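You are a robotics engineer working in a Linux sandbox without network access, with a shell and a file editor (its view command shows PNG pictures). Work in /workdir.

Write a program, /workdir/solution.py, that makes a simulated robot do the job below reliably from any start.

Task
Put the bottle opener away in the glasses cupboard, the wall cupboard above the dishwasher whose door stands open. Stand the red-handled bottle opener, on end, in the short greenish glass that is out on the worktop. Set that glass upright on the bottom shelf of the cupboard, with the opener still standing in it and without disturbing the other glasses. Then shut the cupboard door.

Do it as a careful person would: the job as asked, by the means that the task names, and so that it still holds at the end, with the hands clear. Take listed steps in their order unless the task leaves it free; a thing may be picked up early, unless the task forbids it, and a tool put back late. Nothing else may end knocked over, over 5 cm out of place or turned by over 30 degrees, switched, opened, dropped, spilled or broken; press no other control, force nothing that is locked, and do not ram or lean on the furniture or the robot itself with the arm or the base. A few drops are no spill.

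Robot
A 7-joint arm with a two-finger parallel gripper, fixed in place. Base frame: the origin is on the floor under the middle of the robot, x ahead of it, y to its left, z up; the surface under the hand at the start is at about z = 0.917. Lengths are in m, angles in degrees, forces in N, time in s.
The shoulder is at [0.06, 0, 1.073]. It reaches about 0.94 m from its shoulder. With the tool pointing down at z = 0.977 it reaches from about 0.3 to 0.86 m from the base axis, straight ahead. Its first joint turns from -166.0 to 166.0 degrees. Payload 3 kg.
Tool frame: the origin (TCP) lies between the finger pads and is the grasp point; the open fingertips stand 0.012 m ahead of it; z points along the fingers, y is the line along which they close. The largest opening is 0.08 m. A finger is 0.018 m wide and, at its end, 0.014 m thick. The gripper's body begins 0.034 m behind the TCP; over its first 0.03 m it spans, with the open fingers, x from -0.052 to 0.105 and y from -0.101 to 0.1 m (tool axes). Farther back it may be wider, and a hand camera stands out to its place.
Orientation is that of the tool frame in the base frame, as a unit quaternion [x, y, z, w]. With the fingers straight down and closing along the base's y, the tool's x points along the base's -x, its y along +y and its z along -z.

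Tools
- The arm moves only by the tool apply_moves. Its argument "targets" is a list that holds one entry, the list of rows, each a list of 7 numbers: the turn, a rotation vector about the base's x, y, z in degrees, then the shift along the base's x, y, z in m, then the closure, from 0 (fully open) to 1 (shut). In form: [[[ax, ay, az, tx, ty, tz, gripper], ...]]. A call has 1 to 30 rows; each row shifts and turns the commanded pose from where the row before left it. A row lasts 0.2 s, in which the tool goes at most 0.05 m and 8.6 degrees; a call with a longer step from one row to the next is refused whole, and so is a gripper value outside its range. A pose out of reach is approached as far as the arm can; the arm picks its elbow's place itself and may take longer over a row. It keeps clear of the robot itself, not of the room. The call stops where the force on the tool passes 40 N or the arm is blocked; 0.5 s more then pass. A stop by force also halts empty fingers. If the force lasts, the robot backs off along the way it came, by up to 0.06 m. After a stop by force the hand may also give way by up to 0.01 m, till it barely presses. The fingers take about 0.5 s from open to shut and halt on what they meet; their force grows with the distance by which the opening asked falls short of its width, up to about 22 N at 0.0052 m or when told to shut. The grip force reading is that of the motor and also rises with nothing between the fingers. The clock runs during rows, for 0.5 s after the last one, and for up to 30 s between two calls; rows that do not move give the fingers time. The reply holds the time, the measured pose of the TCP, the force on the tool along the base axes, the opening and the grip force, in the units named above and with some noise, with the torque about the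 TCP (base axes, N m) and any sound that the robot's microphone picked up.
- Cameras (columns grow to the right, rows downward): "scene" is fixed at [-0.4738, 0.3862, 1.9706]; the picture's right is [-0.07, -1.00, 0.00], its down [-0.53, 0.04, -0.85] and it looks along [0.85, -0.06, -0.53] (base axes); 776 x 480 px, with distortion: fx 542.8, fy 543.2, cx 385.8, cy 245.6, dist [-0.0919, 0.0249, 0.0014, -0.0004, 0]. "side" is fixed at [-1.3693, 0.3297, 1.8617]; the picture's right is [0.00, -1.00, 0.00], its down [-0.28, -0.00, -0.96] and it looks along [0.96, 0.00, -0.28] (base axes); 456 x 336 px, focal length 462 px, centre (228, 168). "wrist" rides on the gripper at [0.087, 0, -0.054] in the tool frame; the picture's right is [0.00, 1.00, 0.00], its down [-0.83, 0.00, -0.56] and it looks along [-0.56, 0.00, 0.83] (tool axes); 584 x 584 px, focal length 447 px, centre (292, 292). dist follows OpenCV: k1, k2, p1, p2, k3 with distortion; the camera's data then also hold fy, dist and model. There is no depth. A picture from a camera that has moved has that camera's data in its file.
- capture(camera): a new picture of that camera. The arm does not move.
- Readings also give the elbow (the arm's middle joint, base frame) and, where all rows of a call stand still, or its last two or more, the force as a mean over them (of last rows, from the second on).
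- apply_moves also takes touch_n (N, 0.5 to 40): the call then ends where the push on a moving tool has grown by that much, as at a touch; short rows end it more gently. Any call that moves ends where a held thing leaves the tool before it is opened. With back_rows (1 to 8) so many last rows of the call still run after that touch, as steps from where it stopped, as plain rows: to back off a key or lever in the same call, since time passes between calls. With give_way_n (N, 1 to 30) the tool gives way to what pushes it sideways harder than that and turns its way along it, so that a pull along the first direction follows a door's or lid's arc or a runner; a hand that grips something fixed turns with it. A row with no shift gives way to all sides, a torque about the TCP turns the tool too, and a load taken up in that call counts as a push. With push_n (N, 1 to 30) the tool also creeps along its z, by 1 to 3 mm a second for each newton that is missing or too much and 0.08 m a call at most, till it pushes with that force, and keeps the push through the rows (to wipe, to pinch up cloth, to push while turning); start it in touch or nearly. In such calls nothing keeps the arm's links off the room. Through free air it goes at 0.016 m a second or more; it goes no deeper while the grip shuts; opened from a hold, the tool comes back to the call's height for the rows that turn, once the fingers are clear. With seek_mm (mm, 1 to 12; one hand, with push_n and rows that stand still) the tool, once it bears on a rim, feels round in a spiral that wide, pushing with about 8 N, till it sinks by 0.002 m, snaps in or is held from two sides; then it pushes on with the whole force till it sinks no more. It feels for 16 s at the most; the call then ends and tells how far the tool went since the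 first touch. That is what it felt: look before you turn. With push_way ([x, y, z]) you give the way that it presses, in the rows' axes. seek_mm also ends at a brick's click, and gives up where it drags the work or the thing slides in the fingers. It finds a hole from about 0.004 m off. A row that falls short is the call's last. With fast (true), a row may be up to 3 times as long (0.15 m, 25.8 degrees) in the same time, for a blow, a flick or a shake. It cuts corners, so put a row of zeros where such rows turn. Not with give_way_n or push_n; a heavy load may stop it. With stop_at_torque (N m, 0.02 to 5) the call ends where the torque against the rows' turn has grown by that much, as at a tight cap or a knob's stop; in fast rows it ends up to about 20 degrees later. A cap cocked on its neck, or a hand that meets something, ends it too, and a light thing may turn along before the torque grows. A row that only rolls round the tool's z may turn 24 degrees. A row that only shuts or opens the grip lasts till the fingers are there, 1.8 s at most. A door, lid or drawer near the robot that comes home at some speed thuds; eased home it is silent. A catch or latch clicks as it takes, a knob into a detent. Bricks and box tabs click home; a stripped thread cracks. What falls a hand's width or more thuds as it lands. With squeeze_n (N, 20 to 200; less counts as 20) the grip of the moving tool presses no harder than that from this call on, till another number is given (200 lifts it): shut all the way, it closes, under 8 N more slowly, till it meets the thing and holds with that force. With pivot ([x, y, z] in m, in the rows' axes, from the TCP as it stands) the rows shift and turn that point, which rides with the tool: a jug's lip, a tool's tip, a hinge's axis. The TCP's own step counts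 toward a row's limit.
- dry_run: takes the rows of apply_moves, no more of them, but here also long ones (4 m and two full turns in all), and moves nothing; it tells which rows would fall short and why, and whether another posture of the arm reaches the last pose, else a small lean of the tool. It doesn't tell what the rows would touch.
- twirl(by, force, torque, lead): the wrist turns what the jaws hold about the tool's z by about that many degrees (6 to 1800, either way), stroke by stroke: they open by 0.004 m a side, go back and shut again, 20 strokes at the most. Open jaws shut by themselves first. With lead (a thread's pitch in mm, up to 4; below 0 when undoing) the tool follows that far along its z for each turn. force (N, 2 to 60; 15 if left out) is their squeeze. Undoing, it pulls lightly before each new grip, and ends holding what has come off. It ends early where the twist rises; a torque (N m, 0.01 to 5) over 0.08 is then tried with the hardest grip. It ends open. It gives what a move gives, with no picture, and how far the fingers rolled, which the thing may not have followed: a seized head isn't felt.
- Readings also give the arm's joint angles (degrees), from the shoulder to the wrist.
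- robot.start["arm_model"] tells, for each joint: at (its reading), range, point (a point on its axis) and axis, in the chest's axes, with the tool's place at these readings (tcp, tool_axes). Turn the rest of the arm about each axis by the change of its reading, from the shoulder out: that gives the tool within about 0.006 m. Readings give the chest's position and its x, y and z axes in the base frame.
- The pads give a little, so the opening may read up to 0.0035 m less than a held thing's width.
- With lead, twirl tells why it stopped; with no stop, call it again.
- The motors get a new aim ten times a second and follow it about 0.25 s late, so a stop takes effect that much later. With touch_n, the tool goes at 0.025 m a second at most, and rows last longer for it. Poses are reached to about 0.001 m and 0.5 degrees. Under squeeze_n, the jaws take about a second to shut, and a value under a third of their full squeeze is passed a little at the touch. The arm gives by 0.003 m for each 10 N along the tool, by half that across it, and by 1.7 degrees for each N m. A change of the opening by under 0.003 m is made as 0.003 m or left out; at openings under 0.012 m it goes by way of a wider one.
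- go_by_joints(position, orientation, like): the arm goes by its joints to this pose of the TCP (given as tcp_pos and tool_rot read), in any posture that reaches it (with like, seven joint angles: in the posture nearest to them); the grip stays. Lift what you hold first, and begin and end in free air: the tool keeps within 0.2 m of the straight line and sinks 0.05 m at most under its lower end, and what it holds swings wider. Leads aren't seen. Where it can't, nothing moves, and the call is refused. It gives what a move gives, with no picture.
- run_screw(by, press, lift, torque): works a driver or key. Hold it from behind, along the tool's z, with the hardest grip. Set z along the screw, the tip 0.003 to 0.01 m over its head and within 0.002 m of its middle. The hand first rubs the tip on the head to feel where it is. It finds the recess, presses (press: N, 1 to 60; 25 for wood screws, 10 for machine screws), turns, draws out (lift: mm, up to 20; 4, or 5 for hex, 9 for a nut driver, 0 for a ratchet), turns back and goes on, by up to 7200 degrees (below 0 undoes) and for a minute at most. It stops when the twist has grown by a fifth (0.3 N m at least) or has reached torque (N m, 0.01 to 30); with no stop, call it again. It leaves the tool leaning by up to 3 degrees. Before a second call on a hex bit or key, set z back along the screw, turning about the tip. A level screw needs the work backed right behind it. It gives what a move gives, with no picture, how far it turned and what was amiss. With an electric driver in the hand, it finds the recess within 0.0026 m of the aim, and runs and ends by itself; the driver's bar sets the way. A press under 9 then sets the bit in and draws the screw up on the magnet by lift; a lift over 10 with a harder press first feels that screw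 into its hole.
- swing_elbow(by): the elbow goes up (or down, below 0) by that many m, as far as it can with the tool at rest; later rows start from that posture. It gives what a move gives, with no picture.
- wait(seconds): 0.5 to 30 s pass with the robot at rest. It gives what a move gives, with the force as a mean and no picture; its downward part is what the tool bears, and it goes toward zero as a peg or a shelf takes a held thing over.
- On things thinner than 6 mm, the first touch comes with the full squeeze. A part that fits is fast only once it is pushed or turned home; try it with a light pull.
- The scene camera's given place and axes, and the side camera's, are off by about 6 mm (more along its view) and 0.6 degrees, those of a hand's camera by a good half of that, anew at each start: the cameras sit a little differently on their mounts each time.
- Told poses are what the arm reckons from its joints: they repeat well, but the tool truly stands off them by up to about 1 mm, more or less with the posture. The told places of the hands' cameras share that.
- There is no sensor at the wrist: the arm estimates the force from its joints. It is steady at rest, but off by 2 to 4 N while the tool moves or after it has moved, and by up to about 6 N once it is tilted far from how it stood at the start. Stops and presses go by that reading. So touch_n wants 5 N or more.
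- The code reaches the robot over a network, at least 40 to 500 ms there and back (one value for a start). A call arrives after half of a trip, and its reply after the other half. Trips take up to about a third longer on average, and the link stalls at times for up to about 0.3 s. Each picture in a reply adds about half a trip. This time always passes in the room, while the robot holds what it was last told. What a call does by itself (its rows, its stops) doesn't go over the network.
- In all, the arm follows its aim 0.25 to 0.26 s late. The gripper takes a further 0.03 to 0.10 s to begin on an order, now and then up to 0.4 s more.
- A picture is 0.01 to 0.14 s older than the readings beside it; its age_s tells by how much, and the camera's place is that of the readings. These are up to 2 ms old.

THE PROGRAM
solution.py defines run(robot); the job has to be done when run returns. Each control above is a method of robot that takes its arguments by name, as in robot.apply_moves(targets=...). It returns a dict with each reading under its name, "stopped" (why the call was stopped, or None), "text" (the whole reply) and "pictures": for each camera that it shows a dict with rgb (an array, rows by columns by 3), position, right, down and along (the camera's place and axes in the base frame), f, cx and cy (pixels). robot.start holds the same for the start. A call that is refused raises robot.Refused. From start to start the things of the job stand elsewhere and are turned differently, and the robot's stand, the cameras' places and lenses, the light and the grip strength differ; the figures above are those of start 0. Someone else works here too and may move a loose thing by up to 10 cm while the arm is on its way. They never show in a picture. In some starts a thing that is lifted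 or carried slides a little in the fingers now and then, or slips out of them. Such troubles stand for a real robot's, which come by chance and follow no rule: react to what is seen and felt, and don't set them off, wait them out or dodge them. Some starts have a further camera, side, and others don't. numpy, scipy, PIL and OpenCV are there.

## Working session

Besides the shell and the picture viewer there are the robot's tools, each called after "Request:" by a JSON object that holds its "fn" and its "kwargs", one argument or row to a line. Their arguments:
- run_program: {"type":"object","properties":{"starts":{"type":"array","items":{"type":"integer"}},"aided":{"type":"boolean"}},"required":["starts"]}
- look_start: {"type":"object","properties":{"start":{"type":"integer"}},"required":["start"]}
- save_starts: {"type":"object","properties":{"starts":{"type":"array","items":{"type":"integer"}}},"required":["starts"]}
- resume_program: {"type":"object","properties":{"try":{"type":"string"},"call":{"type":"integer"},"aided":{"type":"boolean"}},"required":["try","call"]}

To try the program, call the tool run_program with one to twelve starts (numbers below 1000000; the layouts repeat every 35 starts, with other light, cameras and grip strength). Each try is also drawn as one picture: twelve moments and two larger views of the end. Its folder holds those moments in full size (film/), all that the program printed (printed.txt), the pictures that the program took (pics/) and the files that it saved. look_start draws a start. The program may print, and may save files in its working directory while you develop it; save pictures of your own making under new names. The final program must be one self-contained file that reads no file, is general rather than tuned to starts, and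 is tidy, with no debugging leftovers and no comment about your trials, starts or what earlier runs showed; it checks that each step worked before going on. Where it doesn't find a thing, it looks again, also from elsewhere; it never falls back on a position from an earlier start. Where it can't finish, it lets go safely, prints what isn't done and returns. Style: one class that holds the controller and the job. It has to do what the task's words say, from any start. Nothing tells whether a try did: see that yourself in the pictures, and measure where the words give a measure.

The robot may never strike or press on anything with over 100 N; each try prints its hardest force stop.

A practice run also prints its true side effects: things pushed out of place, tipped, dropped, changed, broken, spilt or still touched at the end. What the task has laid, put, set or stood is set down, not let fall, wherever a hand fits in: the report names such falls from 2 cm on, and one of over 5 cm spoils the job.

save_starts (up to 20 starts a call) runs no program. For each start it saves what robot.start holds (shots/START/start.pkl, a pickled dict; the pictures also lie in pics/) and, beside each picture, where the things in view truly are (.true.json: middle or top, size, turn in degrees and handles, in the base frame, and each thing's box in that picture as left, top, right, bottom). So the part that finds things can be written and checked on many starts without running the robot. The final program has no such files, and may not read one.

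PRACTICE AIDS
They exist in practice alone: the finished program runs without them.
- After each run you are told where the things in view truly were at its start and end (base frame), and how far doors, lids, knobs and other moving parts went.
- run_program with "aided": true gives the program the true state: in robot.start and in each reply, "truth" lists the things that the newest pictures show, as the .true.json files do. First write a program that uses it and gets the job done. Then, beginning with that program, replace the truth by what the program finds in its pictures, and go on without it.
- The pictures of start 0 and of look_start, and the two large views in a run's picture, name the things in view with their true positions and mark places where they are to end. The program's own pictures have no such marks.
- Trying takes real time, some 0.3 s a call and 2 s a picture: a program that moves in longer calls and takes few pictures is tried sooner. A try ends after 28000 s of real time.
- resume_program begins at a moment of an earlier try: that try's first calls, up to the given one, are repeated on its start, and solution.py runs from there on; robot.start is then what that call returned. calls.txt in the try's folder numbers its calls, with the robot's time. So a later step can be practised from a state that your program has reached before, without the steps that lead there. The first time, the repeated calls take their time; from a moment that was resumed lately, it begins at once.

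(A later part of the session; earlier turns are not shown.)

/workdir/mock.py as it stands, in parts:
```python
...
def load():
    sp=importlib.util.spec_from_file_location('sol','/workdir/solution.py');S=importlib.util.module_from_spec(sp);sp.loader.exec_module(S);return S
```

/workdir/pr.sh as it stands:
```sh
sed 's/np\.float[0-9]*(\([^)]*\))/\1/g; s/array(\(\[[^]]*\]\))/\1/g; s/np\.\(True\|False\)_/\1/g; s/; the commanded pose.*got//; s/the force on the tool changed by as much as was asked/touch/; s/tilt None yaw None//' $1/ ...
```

View /workdir/runs/007_start26/film.png

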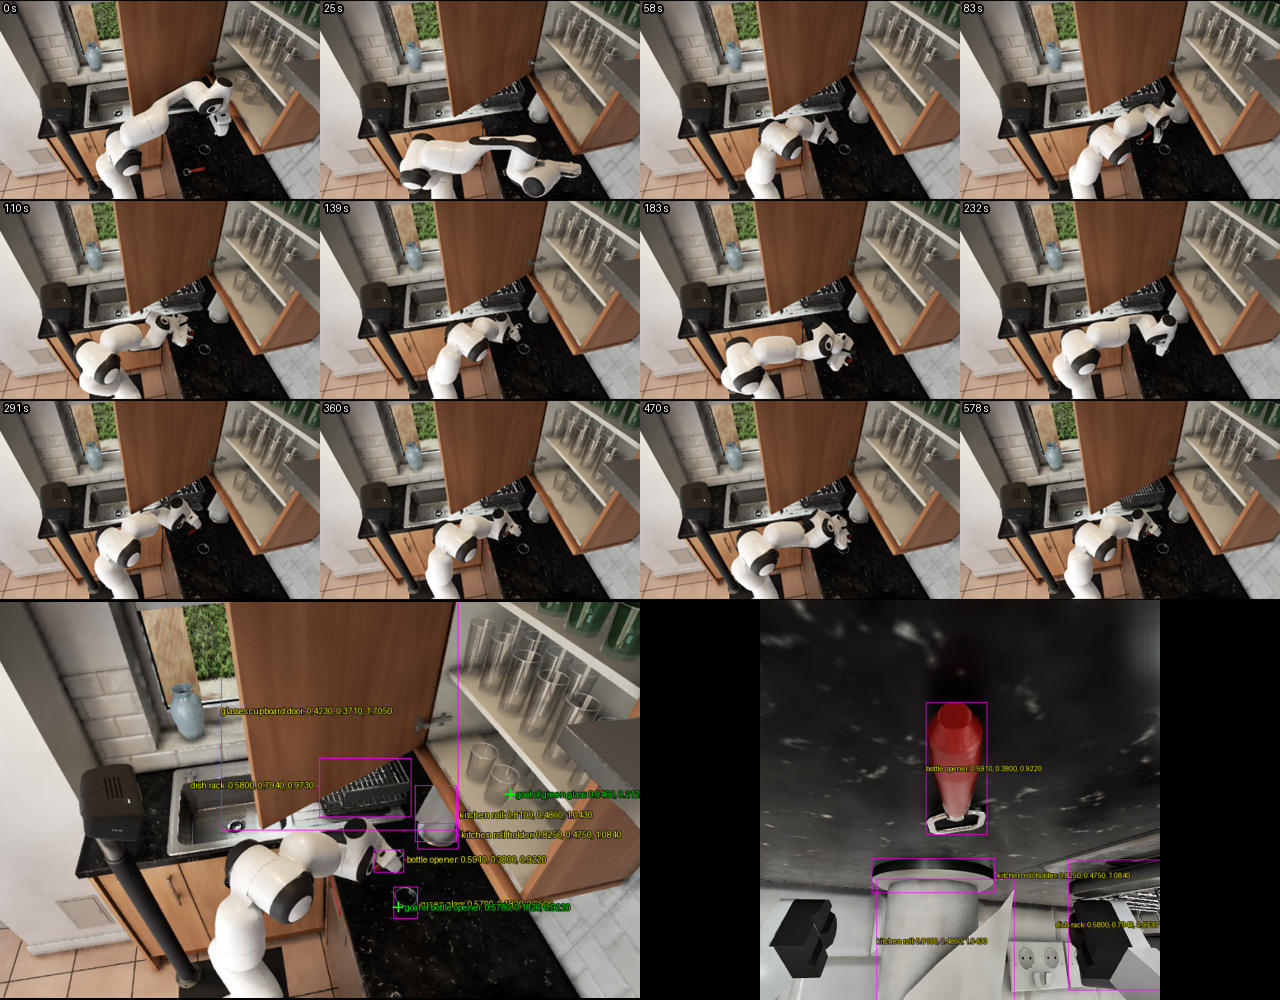

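```bash
cd /workdir; bash pr.sh runs/007_start7; echo ==========; bash pr.sh runs/007_start6
```

```text
    0 search ([ 0.0044,  0.0014, -0.0086], 3.0891724)
    0 fit_kitchen ([-0.895, -0.435, -4.125, 63.75 ], 0.3636067559007152)
< 0 find_kitchen_roughly ('err at shelf', [-10.6,   0.7], 'yaw', -4.12, 'door', 63.75)
    5 search ([-0.011 ,  0.0063, -4.4495], 2.9240525)
< 8 find_door (60.75, 62.0)
    12 find_rims [(0.76, 0.217, -0.3), (0.74, 0.092, -0.187), (0.68, 0.218, -0.199), (0.59, 0.219, -0.096), (0.5, 0.087, -0.088), (0.19, 0.152, -0.105), (0.17, 0.034, -0.224)]
< 12 survey ('err at shelf', [ 0.6, -1.7], 'yaw', 0.32, 'door', 60.75)
    16 find_rims ([0.22, 0.22, 0.2], [-0.198, -0.215,  0.99 ], [0.7, 1.1, 0. ])
    18 find_rims ([0.55, 0.17, 0.17], [-0.199, -0.214,  0.99 ], [-0.3,  2.1,  0. ])
    18 find_standing_opener (0.0, None, -159)
> 18 pick_opener t 30.1
    19 find_lying_opener (0.0, None, None)
    22 find_lying_opener (0.0, None, None)
    24 find_lying_opener (0.9, [39.9, 17.4,  1. ], 178.4)
    30 find_lying_opener (0.83, [3. , 0.7, 1. ], 2.0)
    34 find_lying_opener (0.93, [1.5, 0.3, 1. ], 0.5)
> 40 stand_opener t 73.6
< 40 plan_carry ('az', -2.0, 'spot', [ 0.038, -0.45 ,  1.417], 0.0, 'pitch', 8.0)
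    44 find_held_opener [0.94, 'was', [ 1.4, -0. ,  4.4], 20.2, 'now', [2.2, 0. , 5.1], 27.2, 'true', [2.7, 0.5, 3.9], 20.1]
    45 find_rims ([0.77, 0.21, 0.19], [-0.199, -0.214,  0.99 ], [-0.3,  2.1,  0. ])
  call 48 apply_moves t 94.6 stopped stopped in row 26: touch dev 0.0 F [-1.1, 1.3, 0.2] w 0.0222 []
< 48 set_down (True, [ 0.5, -0.2, -5.2])
   truth 49 bottle opener [0.697, 0.293, 0.981] tilt 56 yaw -173.0 
    51 find_rims ([0.73, 0.21, 0.16], [-0.199, -0.215,  0.99 ], [-0.3,  1.1,  0. ])
    51 find_standing_opener (0.88, 7.0, 7)
> 51 shelve_glass t 100.5
< 51 plan_carry ('az', -2.0, 'spot', [ 0.03 , -0.45 ,  1.417], 0.0, 'pitch', 8.0)
    54 find_rims ([0.64, 0.18, 0.18], [-0.199, -0.215,  0.99 ], [-0.3,  1.1,  0. ])
    54 find_standing_opener (0.88, 7.0, 7)
    57 find_rims ([0.44, -1.0, -1.0], [-0.199, -0.216,  0.99 ], [-0.3,  0.1,  0. ])
    57 find_standing_opener (0.9, 11.0, 7)
    69 find_rims ([0.27, -1.0, -1.0], [-0.119, -0.452,  1.468], [ 0.3, -0.5,  0.7])
    69 find_rims ([0.15, -1.0, -1.0], [-0.116, -0.452,  1.466], [ 3.3, -0.5, -1.3])
    69 find_rims ([0.09, -1.0, -1.0], [-0.119, -0.445,  1.464], [ 0.3,  6.5, -3.3])
    69 find_rims ([0.13, -1.0, -1.0], [-0.115, -0.447,  1.462], [ 4.3,  4.5, -5.3])
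    69 find_rims ([0.14, -1.0, -1.0], [-0.113, -0.446,  1.46 ], [ 6.3,  5.5, -7.3])
    69 find_rims ([0.14, -1.0, -1.0], [-0.113, -0.446,  1.458], [ 6.3,  5.5, -9.3])
    69 find_rims ([0.08, -1.0, -1.0], [-0.113, -0.445,  1.456], [  6.3,   6.5, -11.3])
    69 find_rims ([0.04, -1.0, -1.0], [-0.124, -0.46 ,  1.454], [ -4.7,  -8.5, -13.3])
    69 find_rims ([0.06, -1.0, -1.0], [-0.128, -0.453,  1.452], [ -8.7,  -1.5, -15.3])
    69 find_rims ([0.07, -1.0, -1.0], [-0.128, -0.452,  1.45 ], [ -8.7,  -0.5, -17.3])
    69 find_rims ([0.07, -1.0, -1.0], [-0.126, -0.452,  1.448], [ -6.7,  -0.5, -19.3])
    69 find_rims ([0.06, -1.0, -1.0], [-0.128, -0.448,  1.446], [ -8.7,   3.5, -21.3])
    69 find_rims ([0.08, -1.0, -1.0], [-0.124, -0.448,  1.444], [ -4.7,   3.5, -23.3])
    69 find_standing_opener (0.94, 0.0, -3)
  call 74 apply_moves t 137.8 stopped stopped in row 10: touch dev 0.0 F [-0.9, 2.1, -0.6] w 0.0677 []
< 74 set_down (True, [-0.8,  0.6, -0.4])
> 77 check_shelf t 145.4
    78 find_rims ([0.44, 0.09, 0.09], [ 0.038, -0.45 ,  1.444], [ 1.5, -0.5,  0. ])
    78 find_standing_opener (0.93, 15.0, 10)
> 78 push_glass_in t 145.4
   truth 82 bottle opener [0.981, 0.056, 1.435] tilt 56 yaw -168.0 
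   truth 82 green glass [0.968, 0.053, 1.404] tilt 0 yaw -117.0 
> 83 check_shelf t 160.1
    84 find_rims ([0.52, 0.12, 0.11], [ 0.086, -0.45 ,  1.444], [0.4, 1.2, 0. ])
    84 find_standing_opener (0.84, 15.0, 10)
> 84 push_door t 160.1
   truth 91 glasses cupboard door [0.634, 0.351, 1.705]  59.7
   truth 92 glasses cupboard door [0.653, 0.324, 1.705]  53.4
   truth 93 glasses cupboard door [0.683, 0.291, 1.705]  44.4
   truth 95 glasses cupboard door [0.696, 0.279, 1.705]  41.0
   truth 96 glasses cupboard door [0.708, 0.269, 1.705]  37.9
   truth 97 glasses cupboard door [0.749, 0.244, 1.705]  28.5
   truth 98 glasses cupboard door [0.804, 0.222, 1.705]  16.8
   truth 99 glasses cupboard door [0.808, 0.221, 1.705]  16.0
  call 101 go_by_joints t 188.1 stopped the force on the tool passed its limit at 40 N (the readings are from after the stop); the commanded pose is now the measured one dev 3.0 F [-0.3, 1.7
   truth 101 glasses cupboard door [0.831, 0.216, 1.705]  11.5
   truth 102 glasses cupboard door [0.843, 0.214, 1.705]  9.1
Setback: the move was stopped: the force on the tool passed its limit at 40 N (the readings are from after the stop); the commanded pose is now the measured one.
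> 102 let_go t 190.0
> 103 push_door t 192.6
   truth 108 glasses cupboard door [0.871, 0.212, 1.705]  3.5
  call 109 apply_moves t 207.4 stopped None dev 0.0 F [-0.9, 1.0, -1.0] w 0.0 ['heard: click']
   truth 109 glasses cupboard door [0.889, 0.212, 1.705]  -0.0
  call 110 apply_moves t 209.2 stopped stopped in row 5: touch dev 0.0 F [-4.9, 0.8, -1.0] w 0.0 []
< 113 find_door (0.25, -0.0)
Done: the glass stands in the shut cupboard with the opener in it.
real time 315
==========
    0 search ([-0.0003, -0.0017,  0.0047], 3.601538)
    0 fit_kitchen ([-0.53, -0.77, 91.  , 59.5 ], 0.33159305539186534)
< 0 find_kitchen_roughly ('err at shelf', [-2.4, -6.9], 'yaw', 1.0, 'door', 59.5)
    10 search ([ 0.0017, -0.0099,  1.4712], 3.2556984)
  call 12 go_by_joints t 25.7 stopped None dev 15.0 F [-1.2, -0.9, -1.3] w 0.0799 []
< 13 find_door (61.75, 62.0)
    17 find_rims [(0.69, 0.24, -0.264), (0.61, 0.239, -0.165), (0.52, 0.239, -0.067), (0.32, 0.114, -0.154), (0.22, 0.175, -0.187), (0.21, 0.179, -0.097), (0.2, 0.181, -0.295)]
< 17 survey ('err at shelf', [-4. ,  1.8], 'yaw', -0.47, 'door', 61.75)
    19 find_rims ([0.58, 0.23, 0.22], [ 0.09 , -0.252,  0.99 ], [-2.6, -0.5,  0. ])
    19 find_standing_opener (0.0, None, -173)
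> 19 pick_opener t 34.7
    20 find_lying_opener (0.96, [1.9, 0.2, 1. ], 3.2)
    23 find_lying_opener (0.94, [ 0.9, -0.8,  1. ], 1.3)
> 29 stand_opener t 53.6
< 29 plan_carry ('az', -2.0, 'spot', [ 0.083, -0.448,  1.418], -10.0, 'pitch', 14.0)
    33 find_held_opener [0.83, 'was', [1.7, 0. , 4.8], 19.8, 'now', [0.9, 0. , 6.3], 22.8, 'true', [ 2.2, -0.2,  4.3], 19.7]
    34 find_rims ([0.71, 0.18, 0.14], [ 0.092, -0.251,  0.99 ], [-0.6,  0.5,  0. ])
  call 37 apply_moves t 73.1 stopped stopped in row 26: touch dev 0.0 F [-0.5, -1.0, 1.1] w 0.0219 []
< 37 set_down (True, [ 0.1,  0. , -5. ])
   truth 38 bottle opener [0.505, -0.64, 0.981] tilt 56 yaw 106.0 
    40 find_rims ([0.59, 0.15, 0.14], [ 0.092, -0.251,  0.99 ], [-0.6,  0.5,  0. ])
    40 find_standing_opener (0.94, 19.0, 16)
> 40 shelve_glass t 78.8
< 40 plan_carry ('az', -13.0, 'spot', [ 0.083, -0.448,  1.418], -10.0, 'pitch', 14.0)
    42 find_rims ([0.58, 0.15, 0.13], [ 0.091, -0.251,  0.99 ], [-1.6,  0.5,  0. ])
    42 find_standing_opener (0.92, 15.0, 16)
    45 find_rims ([0.51, -1.0, -1.0], [ 0.093, -0.251,  0.99 ], [0.4, 0.5, 0. ])
    45 find_standing_opener (0.92, 19.0, 16)
  call 54 go_by_joints t 101.3 stopped None dev 16.5 F [-1.0, 0.5, -1.4] w 0.0672 []
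  call 55 go_by_joints t 102.4 stopped None dev 23.7 F [-0.1, -0.2, -0.9] w 0.0672 []
  call 56 go_by_joints t 103.6 stopped None dev 23.2 F [0.5, -1.5, -2.0] w 0.0672 []
    57 find_rims ([0.48, -1.0, -1.0], [-0.118, -0.413,  1.466], [-0.4,  0.3, -0.4])
    57 find_rims ([0.4, -1.0, -1.0], [-0.117, -0.414,  1.464], [ 0.6, -0.7, -2.4])
    57 find_rims ([0.26, -1.0, -1.0], [-0.115, -0.416,  1.462], [ 2.6, -2.7, -4.4])
    57 find_rims ([0.19, -1.0, -1.0], [-0.114, -0.417,  1.46 ], [ 3.6, -3.7, -6.4])
    57 find_rims ([0.19, -1.0, -1.0], [-0.114, -0.408,  1.458], [ 3.6,  5.3, -8.4])
    57 find_rims ([0.21, -1.0, -1.0], [-0.113, -0.408,  1.456], [  4.6,   5.3, -10.4])
    57 find_rims ([0.2, -1.0, -1.0], [-0.113, -0.408,  1.454], [  4.6,   5.3, -12.4])
    57 find_rims ([0.15, -1.0, -1.0], [-0.111, -0.407,  1.452], [  6.6,   6.3, -14.4])
    57 find_rims ([0.15, -1.0, -1.0], [-0.117, -0.417,  1.45 ], [  0.6,  -3.7, -16.4])
    57 find_rims ([0.15, -1.0, -1.0], [-0.117, -0.417,  1.448], [  0.6,  -3.7, -18.4])
    57 find_rims ([0.13, -1.0, -1.0], [-0.116, -0.414,  1.446], [  1.6,  -0.7, -20.4])
    57 find_rims ([0.14, -1.0, -1.0], [-0.115, -0.414,  1.444], [  2.6,  -0.7, -22.4])
    57 find_rims ([0.14, -1.0, -1.0], [-0.115, -0.414,  1.442], [  2.6,  -0.7, -24.4])
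    57 find_standing_opener (0.92, 23.0, 19)
  call 58 go_by_joints t 105.7 stopped None dev 27.6 F [0.6, -0.6, -2.5] w 0.0672 []
  call 59 go_by_joints t 106.8 stopped None dev 30.1 F [-0.8, -1.3, -1.4] w 0.0672 []
  call 60 go_by_joints t 108.1 stopped None dev 39.5 F [1.0, -0.9, -0.9] w 0.0672 []
  call 61 go_by_joints t 109.1 stopped None dev 15.9 F [0.7, -2.9, -3.0] w 0.0672 []
   truth 61 green glass [0.298, -0.585, 1.468] tilt 4 yaw -66.0 
  call 62 go_by_joints t 110.4 stopped None dev 40.0 F [0.8, -1.1, -1.2] w 0.0672 []
   truth 62 green glass [0.302, -0.632, 1.425] tilt 0 yaw -68.0 
  call 63 apply_moves t 113.1 stopped stopped in row 9: touch dev 0.0 F [0.6, -1.2, 1.3] w 0.0672 []
< 63 set_down (True, [-0.3, -0.1,  0.4])
> 66 check_shelf t 120.5
    67 find_rims ([0.73, 0.11, 0.1], [ 0.091, -0.449,  1.444], [-1.9,  0.2,  0. ])
    67 find_standing_opener (0.93, 23.0, 19)
> 67 push_door t 120.5
Setback: go_by_joints was refused: it found no way there; nothing moved.
> 70 let_go t 126.8
> 71 push_door t 129.7
   truth 78 glasses cupboard door [0.6, -0.285, 1.705]  59.5
   truth 79 glasses cupboard door [0.587, -0.293, 1.705]  56.5
   truth 80 glasses cupboard door [0.551, -0.323, 1.705]  47.3
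   truth 81 glasses cupboard door [0.518, -0.36, 1.705]  37.6
   truth 82 glasses cupboard door [0.517, -0.362, 1.705]  37.0
   truth 84 glasses cupboard door [0.496, -0.396, 1.705]  29.2
   truth 85 glasses cupboard door [0.48, -0.431, 1.705]  21.7
   truth 87 glasses cupboard door [0.471, -0.459, 1.705]  15.8
   truth 88 glasses cupboard door [0.465, -0.49, 1.705]  9.7
   truth 90 glasses cupboard door [0.462, -0.526, 1.705]  2.6
  call 91 apply_moves t 162.4 stopped None dev 0.0 F [2.2, -0.7, 0.4] w 0.0 ['heard: click']
   truth 91 glasses cupboard door [0.462, -0.539, 1.705]  0.0
  call 92 apply_moves t 163.8 stopped stopped in row 3: touch dev 0.0 F [1.0, 2.8, -0.8] w 0.0 []
Setback: go_by_joints was refused: it found no way there; nothing moved.
> 94 let_go t 165.4
> 95 push_door t 168.7
  call 100 apply_moves t 177.7 stopped stopped in row 3: touch dev 0.0 F [-0.9, 3.2, -0.3] w 0.0 []
Setback: go_by_joints was refused: it found no way there; nothing moved.
> 102 let_go t 179.4
> 103 push_door t 182.8
  call 108 apply_moves t 192.5 stopped stopped in row 4: touch dev 0.0 F [-1.8, 3.6, 0.8] w 0.0 []
Setback: go_by_joints was refused: it found no way there; nothing moved.
> 110 let_go t 194.3
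> 111 push_door t 197.5
  call 116 apply_moves t 206.4 stopped stopped in row 4: touch dev 0.0 F [-1.2, 1.9, -0.4] w 0.0 []
Setback: go_by_joints was refused: it found no way there; nothing moved.
> 118 let_go t 208.1
> 119 push_door t 212.0
  call 124 apply_moves t 221.6 stopped stopped in row 4: touch dev 0.0 F [-2.0, 3.8, 2.1] w 0.0 []
< 128 find_door (0.0, -0.0)
Done: the glass stands in the shut cupboard with the opener in it.
real time 334
```

```bash
cd /workdir; sed -n '1,5p;68,72p;92,96p' runs/007_start6/calls.txt | cut -c1-400; python3 - <<'E'
import pickle,numpy as np,glob
np.set_printoptions(precision=1,suppress=True,linewidth=200)
L=pickle.load(open('runs/007_start6/log.pkl','rb'))
print(L[0][3]['arm_model']['range'])
for n,name,a,r in L:
    if name=='go_by_joints' and (9<n<14 or 48<n<72 or 91<n<96): print(n,np.array(a['like']),np.array(r['joint angles']),r['elbow'],r['time'])
print([r['text'] for n,name,a,r in L if n==60][0])
E
```

```text
1 5.5 s go_by_joints
2 7.5 s go_by_joints
3 9.4 s go_by_joints
4 11.4 s go_by_joints
5 12.9 s go_by_joints
68 122.2 s apply_moves
69 126.8 s go_by_joints
70 129.7 s apply_moves
71 131.2 s apply_moves
72 136.7 s go_by_joints
92 165.4 s apply_moves
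93 168.7 s apply_moves
94 170.0 s apply_moves
95 172.7 s go_by_joints
96 175.0 s apply_moves
[[-164.0, 164.0], [-99.0, 99.0], [-164.0, 164.0], [6.0, 174.0], [-164.0, 164.0], [-33.0, 179.0], [-209.0, 119.0]]
11 [  9.9 -49.4 -36.1 123.9 -32.8  70.7 -75.9] [  8.6 -48.7 -35.6 124.1 -31.8  70.  -76.6] [-0.124, -0.0769, 1.332] 23.6
12 [ 15.3 -63.7 -35.4 112.5   5.1  81.9 -44.5] [  0.3 -54.5 -34.  111.7  18.8  85.1 -55.8] [-0.1569, -0.047, 1.312] 25.7
49 [  63.7  -59.7  -94.2  128.6 -136.8  102.9  -63.8] [  64.6  -54.6  -96.   128.  -133.    99.8  -61. ] [0.0211, -0.2718, 1.2489] 95.3
50 [  58.6  -59.1  -86.7  138.  -129.7  113.6  -60. ] [  58.6  -58.5  -86.7  137.9 -129.   113.1  -59.8] [-0.009, -0.2708, 1.242] 96.5
51 [  52.5  -61.3  -77.9  147.9 -124.2  122.   -57.9] [  52.5  -61.6  -78.   148.  -124.6  122.4  -58.1] [-0.0401, -0.2631, 1.2391] 97.7
52 [  51.1  -63.4  -67.9  144.8 -121.9  125.8  -66.6] [  51.2  -63.9  -68.   144.9 -122.4  126.2  -67. ] [-0.0501, -0.2589, 1.24] 98.9
53 [  50.1  -63.5  -59.3  140.4 -120.5  126.5  -75.4] [  46.3  -57.3  -58.5  139.6 -115.1  121.   -72.3] [-0.0569, -0.2238, 1.2801] 100.0
54 [  49.2  -65.1  -51.4  136.3 -121.8  123.8  -86.6] [  33.8  -49.3  -47.3  134.6 -107.4  107.3  -79.9] [-0.075, -0.1628, 1.3218] 101.3
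55 [  50.   -63.9  -45.5  129.2 -121.7  121.2  -95.8] [  26.3  -45.   -39.8  127.  -102.7   99.5  -88. ] [-0.0769, -0.1257, 1.3411] 102.4
56 [  53.2  -62.4  -41.   120.3 -123.1  119.1 -105.5] [  30.   -46.1  -37.6  118.2 -103.6   99.5  -98.3] [-0.0729, -0.1351, 1.3392] 103.6
58 [  53.6  -64.1  -45.1  116.1 -128.1  115.5 -108.2] [  26.   -42.   -42.9  113.9 -103.4   90.9  -98.5] [-0.065, -0.124, 1.3481] 105.7
59 [  54.1  -67.1  -48.2  111.9 -132.5  109.3 -112.1] [  24.   -38.3  -49.2  109.  -102.8   80.8 -100. ] [-0.055, -0.1189, 1.3541] 106.8
60 [  54.4  -67.9  -51.8  105.8 -134.9  102.2 -114.8] [  18.7  -28.4  -56.6  102.4  -96.4   66.  -100.8] [-0.0221, -0.1009, 1.3729] 108.1
61 [  37.4  -48.4  -55.9  100.3 -116.6   80.6 -109.3] [  22.1  -32.5  -57.    98.9 -101.3   65.7 -104.9] [-0.036, -0.114, 1.364] 109.1
62 [  56.   -68.3  -55.2   98.3 -136.8   95.1 -117.7] [  30.2  -28.3  -70.7   94.7  -98.2   61.6 -103.5] [-0.0091, -0.131, 1.3639] 110.4
69 [  17.1  -15.9  -46.1  124.6 -107.9   88.7 -101.2] [  14.6  -15.4  -44.   124.8 -107.7   88.  -100.7] [0.0488, -0.062, 1.3929] 126.8
time: 108.1
tcp_pos: [0.3126, -0.5673, 1.4398]
tool_rot: [-0.506, 0.604, -0.395, -0.473]
force: [1.0, -0.9, -0.9]
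ft_torque: [0.53, 0.24, -0.28]
width: 0.0672
finger_force: 37.5
joint angles: [18.7, -28.4, -56.6, 102.4, -96.4, 66.0, -100.8]
elbow: [-0.0221, -0.1009, 1.3729]
chest position: [-0.0002, -0.0001, 1.0731]
chest axes: [[1.0, 0.0, -0.0001], [0.0, 1.0, 0.0001], [0.0001, -0.0001, 1.0]]
```

```bash
cd /workdir; python3 - <<'E'
import pickle,numpy as np,glob
np.set_printoptions(precision=1,suppress=True,linewidth=200)
for run in ['runs/007_start26','runs/007_start7','runs/006_start9','runs/005_start9']:
    L=pickle.load(open(run+'/log.pkl','rb'));print(run)
    prev=None
    for n,name,a,r in L:
        if name=='go_by_joints':
            d=np.abs(np.subtract(a['like'],r['joint angles'])).max()
            if d>4 or (run.endswith('26') and 33<n<40) or (run.endswith('start7') and 96<n<103): print(n,'from',np.array(prev['joint angles']),'like',np.array(a['like']),'got',np.array(r['joint angles']),'dt %.1f'%(r['time']-prev['time']))
        if 'joint angles' in r: prev=r
E
```

```text
runs/007_start26
38 from [ 22.7  -7.7  14.2 129.2  -1.3  38.5   8.9] like [ 21.8  -9.7  11.9 131.2  -0.4  38.6  12.2] got [ 21.   -9.8  12.6 131.3   0.2  38.4  11.6] dt 1.7
39 from [ 21.   -9.8  12.6 131.3   0.2  38.4  11.6] like [ 13.4 -25.7  -6.  138.   36.9  54.   75.1] got [ 12.5 -25.7  -5.4 137.8  37.2  54.5  75.3] dt 2.4
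43 from [ 11.8 -15.1   1.3 130.2  26.8  58.2  24.9] like [ 10.5  -4.3   8.4 122.5  16.9  62.1 -25.6] got [ 17.2  -4.3   1.9 122.4  16.4  62.1 -25.3] dt 2.1
69 from [ 23.3 -11.6  -1.  133.8 -67.1  32.5 -78. ] like [ 16.2  -1.4  12.8 131.6 -42.   26.9 -29. ] got [ 26.5  -1.3   2.4 131.5 -42.5  26.9 -29.1] dt 2.3
93 from [ 10.4   7.3  26.  126.2 -12.5  27.8  18.1] like [ 12.3  -3.1   8.1 133.1 -28.   28.2 -15.7] got [  1.9  -3.2  18.6 133.2 -27.   27.8 -16.5] dt 5.9
106 from [ 28.8  -4.7  -3.  130.6 -47.9  24.9 -50.3] like [ 26.1   1.2   4.1 132.1 -34.   18.  -13.3] got [ 30.8   1.3  -0.5 132.2 -33.7  17.8 -13.7] dt 1.9
123 from [  5.5  -8.5  10.3 129.   11.5  49.7  46.3] like [ -0.4   2.7  29.  127.6 -14.1  32.5  32.2] got [ 11.1   2.5  17.5 127.6 -13.3  32.4  31.7] dt 1.5
132 from [  0.2   7.4  36.3 126.8 -13.7  28.   17. ] like [  3.2  -0.5  29.  134.8 -24.1  23.7   6.8] got [ -1.5  -0.6  33.7 134.8 -23.8  23.7   6.6] dt 4.8
156 from [  0.7 -14.1   4.8 121.8  31.7  74.7  53.1] like [  5.5   6.7  25.4 125.2 -12.5  29.3  21. ] got [ 11.8   6.5  19.1 125.2 -11.3  29.2  20. ] dt 4.3
190 from [  4.2 -19.4  -1.9 130.3  39.1  67.7  59.1] like [  8.6   2.2  18.  128.1  -3.2  29.4  21.9] got [ 13.2   2.2  13.4 128.1  -3.   29.4  21.9] dt 3.9
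250 from [ 15.3  -9.5   6.2 132.  -51.3  32.2 -73.3] like [ 10.8  -1.4  16.9 131.  -20.2  26.7 -57.4] got [ 19.9  -1.3   7.8 131.  -20.7  26.5 -57.1] dt 1.7
275 from [  1.    7.5  34.7 126.2   7.4  29.4 -29.8] like [  4.3  -4.6  23.6 136.9 -18.9  20.7 -31.4] got [ -1.4  -4.8  29.3 137.  -17.7  20.5 -32.4] dt 5.4
runs/007_start7
2 from [ 4.2 -5.2 -5.2 85.7 27.6 80.1 28.1] like [  5.4  -5.  -17.7  81.6  54.7  64.1  45.2] got [ -0.8  -4.9 -12.   81.7  55.5  64.3  44.9] dt 1.7
6 from [  6.1  12.6 -13.9  90.9  52.   62.5  87.2] like [  2.7   3.6 -16.5 107.9  80.3  97.4  83. ] got [ -1.3   3.4 -12.3 108.   80.   97.   83.1] dt 3.5
52 from [ -0.1   4.8  27.4 123.  -76.7  23.  -87.4] like [   0.6    8.9   32.8  128.8 -104.3   42.6  -58.9] got [   5.5    8.5   27.7  128.8 -104.1   41.9  -58.9] dt 3.8
62 from [  -2.8   18.1   25.6  120.7 -131.2   54.9  -37.1] like [  -9.5   17.4   26.9  119.4 -130.2   53.3  -38.9] got [  -5.6   16.9   22.7  119.3 -130.    52.5  -38.2] dt 1.1
63 from [  -5.6   16.9   22.7  119.3 -130.    52.5  -38.2] like [ -12.3   17.1   24.1  116.9 -129.    50.9  -40.5] got [  -8.3   16.6   19.8  116.8 -128.6   49.8  -40. ] dt 1.2
64 from [  -8.3   16.6   19.8  116.8 -128.6   49.8  -40. ] like [ -13.1   10.2   23.6  114.8 -123.    43.4  -47.5] got [  -9.2   10.    19.3  114.5 -122.2   42.7  -47.5] dt 1.2
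65 from [  -9.2   10.    19.3  114.5 -122.2   42.7  -47.5] like [ -15.4    5.    23.8  111.1 -116.5   35.3  -56.1] got [ -10.2    4.8   18.3  111.  -116.    34.8  -56.2] dt 1.3
66 from [ -10.2    4.8   18.3  111.  -116.    34.8  -56.2] like [ -17.3    1.7   22.7  105.7 -109.2   25.2  -66.2] got [ -11.5    1.7   16.8  105.6 -109.4   25.2  -65.8] dt 1.3
67 from [ -11.5    1.7   16.8  105.6 -109.4   25.2  -65.8] like [-18.8   0.4  21.5  99.5 -95.1  17.3 -82.4] got [-12.6   0.4  15.3  99.6 -94.5  17.2 -82.6] dt 1.4
68 from [-12.6   0.4  15.3  99.6 -94.5  17.2 -82.6] like [ -20.1    0.5   22.3   93.4  -73.4   15.  -105.2] got [ -12.6    0.5   14.9   93.2  -72.6   15.5 -105.7] dt 1.6
70 from [ -12.6    0.5   14.9   93.2  -72.6   15.5 -105.7] like [ -19.7    8.9   22.5   85.2  -68.4   10.9 -114. ] got [ -13.     8.5   15.1   85.4  -66.6   10.2 -114.5] dt 2.6
86 from [  -5.4   12.2   10.2   82.6  -21.3   16.2 -160. ] like [  -3.9    5.1   15.9  101.8  -40.9   44.  -150.6] got [   2.1    4.9    9.6  102.   -40.1   43.7 -151.1] dt 4.6
87 from [   2.1    4.9    9.6  102.   -40.1   43.7 -151.1] like [  -2.4   -2.    21.6  121.   -60.4   71.8 -141.2] got [   6.9   -1.8   12.5  121.   -60.9   72.1 -140.9] dt 1.7
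88 from [   6.9   -1.8   12.5  121.   -60.9   72.1 -140.9] like [   6.4    1.4   33.9  121.8  -70.4   73.6 -137. ] got [  17.4    1.4   22.8  121.6  -70.    73.7 -137.2] dt 1.8
97 from [  -1.5  -11.5   36.7  118.7  -97.7   90.6 -118.3] like [  -2.9  -10.4   33.4  116.   -96.3   83.7 -115.8] got [  -2.9  -10.2   33.4  115.8  -96.1   83.9 -115.9] dt 1.2
98 from [  -2.9  -10.2   33.4  115.8  -96.1   83.9 -115.9] like [  -4.2   -8.6   30.1  113.3  -96.5   76.4 -121. ] got [  -4.4   -8.5   30.4  113.2  -96.5   76.6 -120.8] dt 1.2
99 from [  -4.4   -8.5   30.4  113.2  -96.5   76.6 -120.8] like [  -4.3   -6.9   25.3  112.9 -105.5   68.1 -121. ] got [  -6.7   -7.2   27.5  113.  -105.3   67.9 -120.9] dt 1.4
100 from [  -6.7   -7.2   27.5  113.  -105.3   67.9 -120.9] like [  -5.8   -2.2   24.1  106.6 -103.7   63.9 -117.4] got [  -7.6   -2.3   26.   106.8 -103.9   64.2 -117.1] dt 1.2
101 from [  -7.6   -2.3   26.   106.8 -103.9   64.2 -117.1] like [  -8.6    1.5   23.   101.8 -106.4   54.9 -114.8] got [  -8.7    0.7   24.5  102.9 -105.6   57.9 -115.6] dt 1.4
runs/006_start9
66 from [  17.3   -7.5  -14.8  106.5  -30.9    5.6 -150.6] like [  14.     2.   -11.8   96.5  -20.4    5.9 -158.8] got [  19.     2.   -16.8   96.7  -18.7    5.9 -160.4] dt 1.1
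104 from [  36.4  -33.1  -10.8  143.9 -128.3   76.6 -108.2] like [  42.5  -32.6  -22.8  138.5 -135.3   62.3  -95.4] got [  37.8  -31.7  -19.2  138.3 -134.6   60.4  -94. ] dt 1.4
runs/005_start9
17 from [ 10.   -6.2   0.4 118.2 -16.6  76.4 -57.3] like [  4.1  -4.8   1.7 122.2 -17.2  70.  -90.5] got [  9.   -4.7  -3.  122.  -17.7  70.3 -90. ] dt 1.6
18 from [  9.   -4.7  -3.  122.  -17.7  70.3 -90. ] like [  -0.5    0.4   -2.4  126.6  -15.4   58.8 -152.4] got [   5.6    0.5   -8.4  126.6  -15.6   59.  -152.4] dt 2.3
19 from [   5.6    0.5   -8.4  126.6  -15.6   59.  -152.4] like [  -1.2    1.3   -4.2  125.9  -14.1   56.  -160.4] got [   4.1    1.4   -9.6  125.7  -13.7   56.2 -160.8] dt 1.0
```

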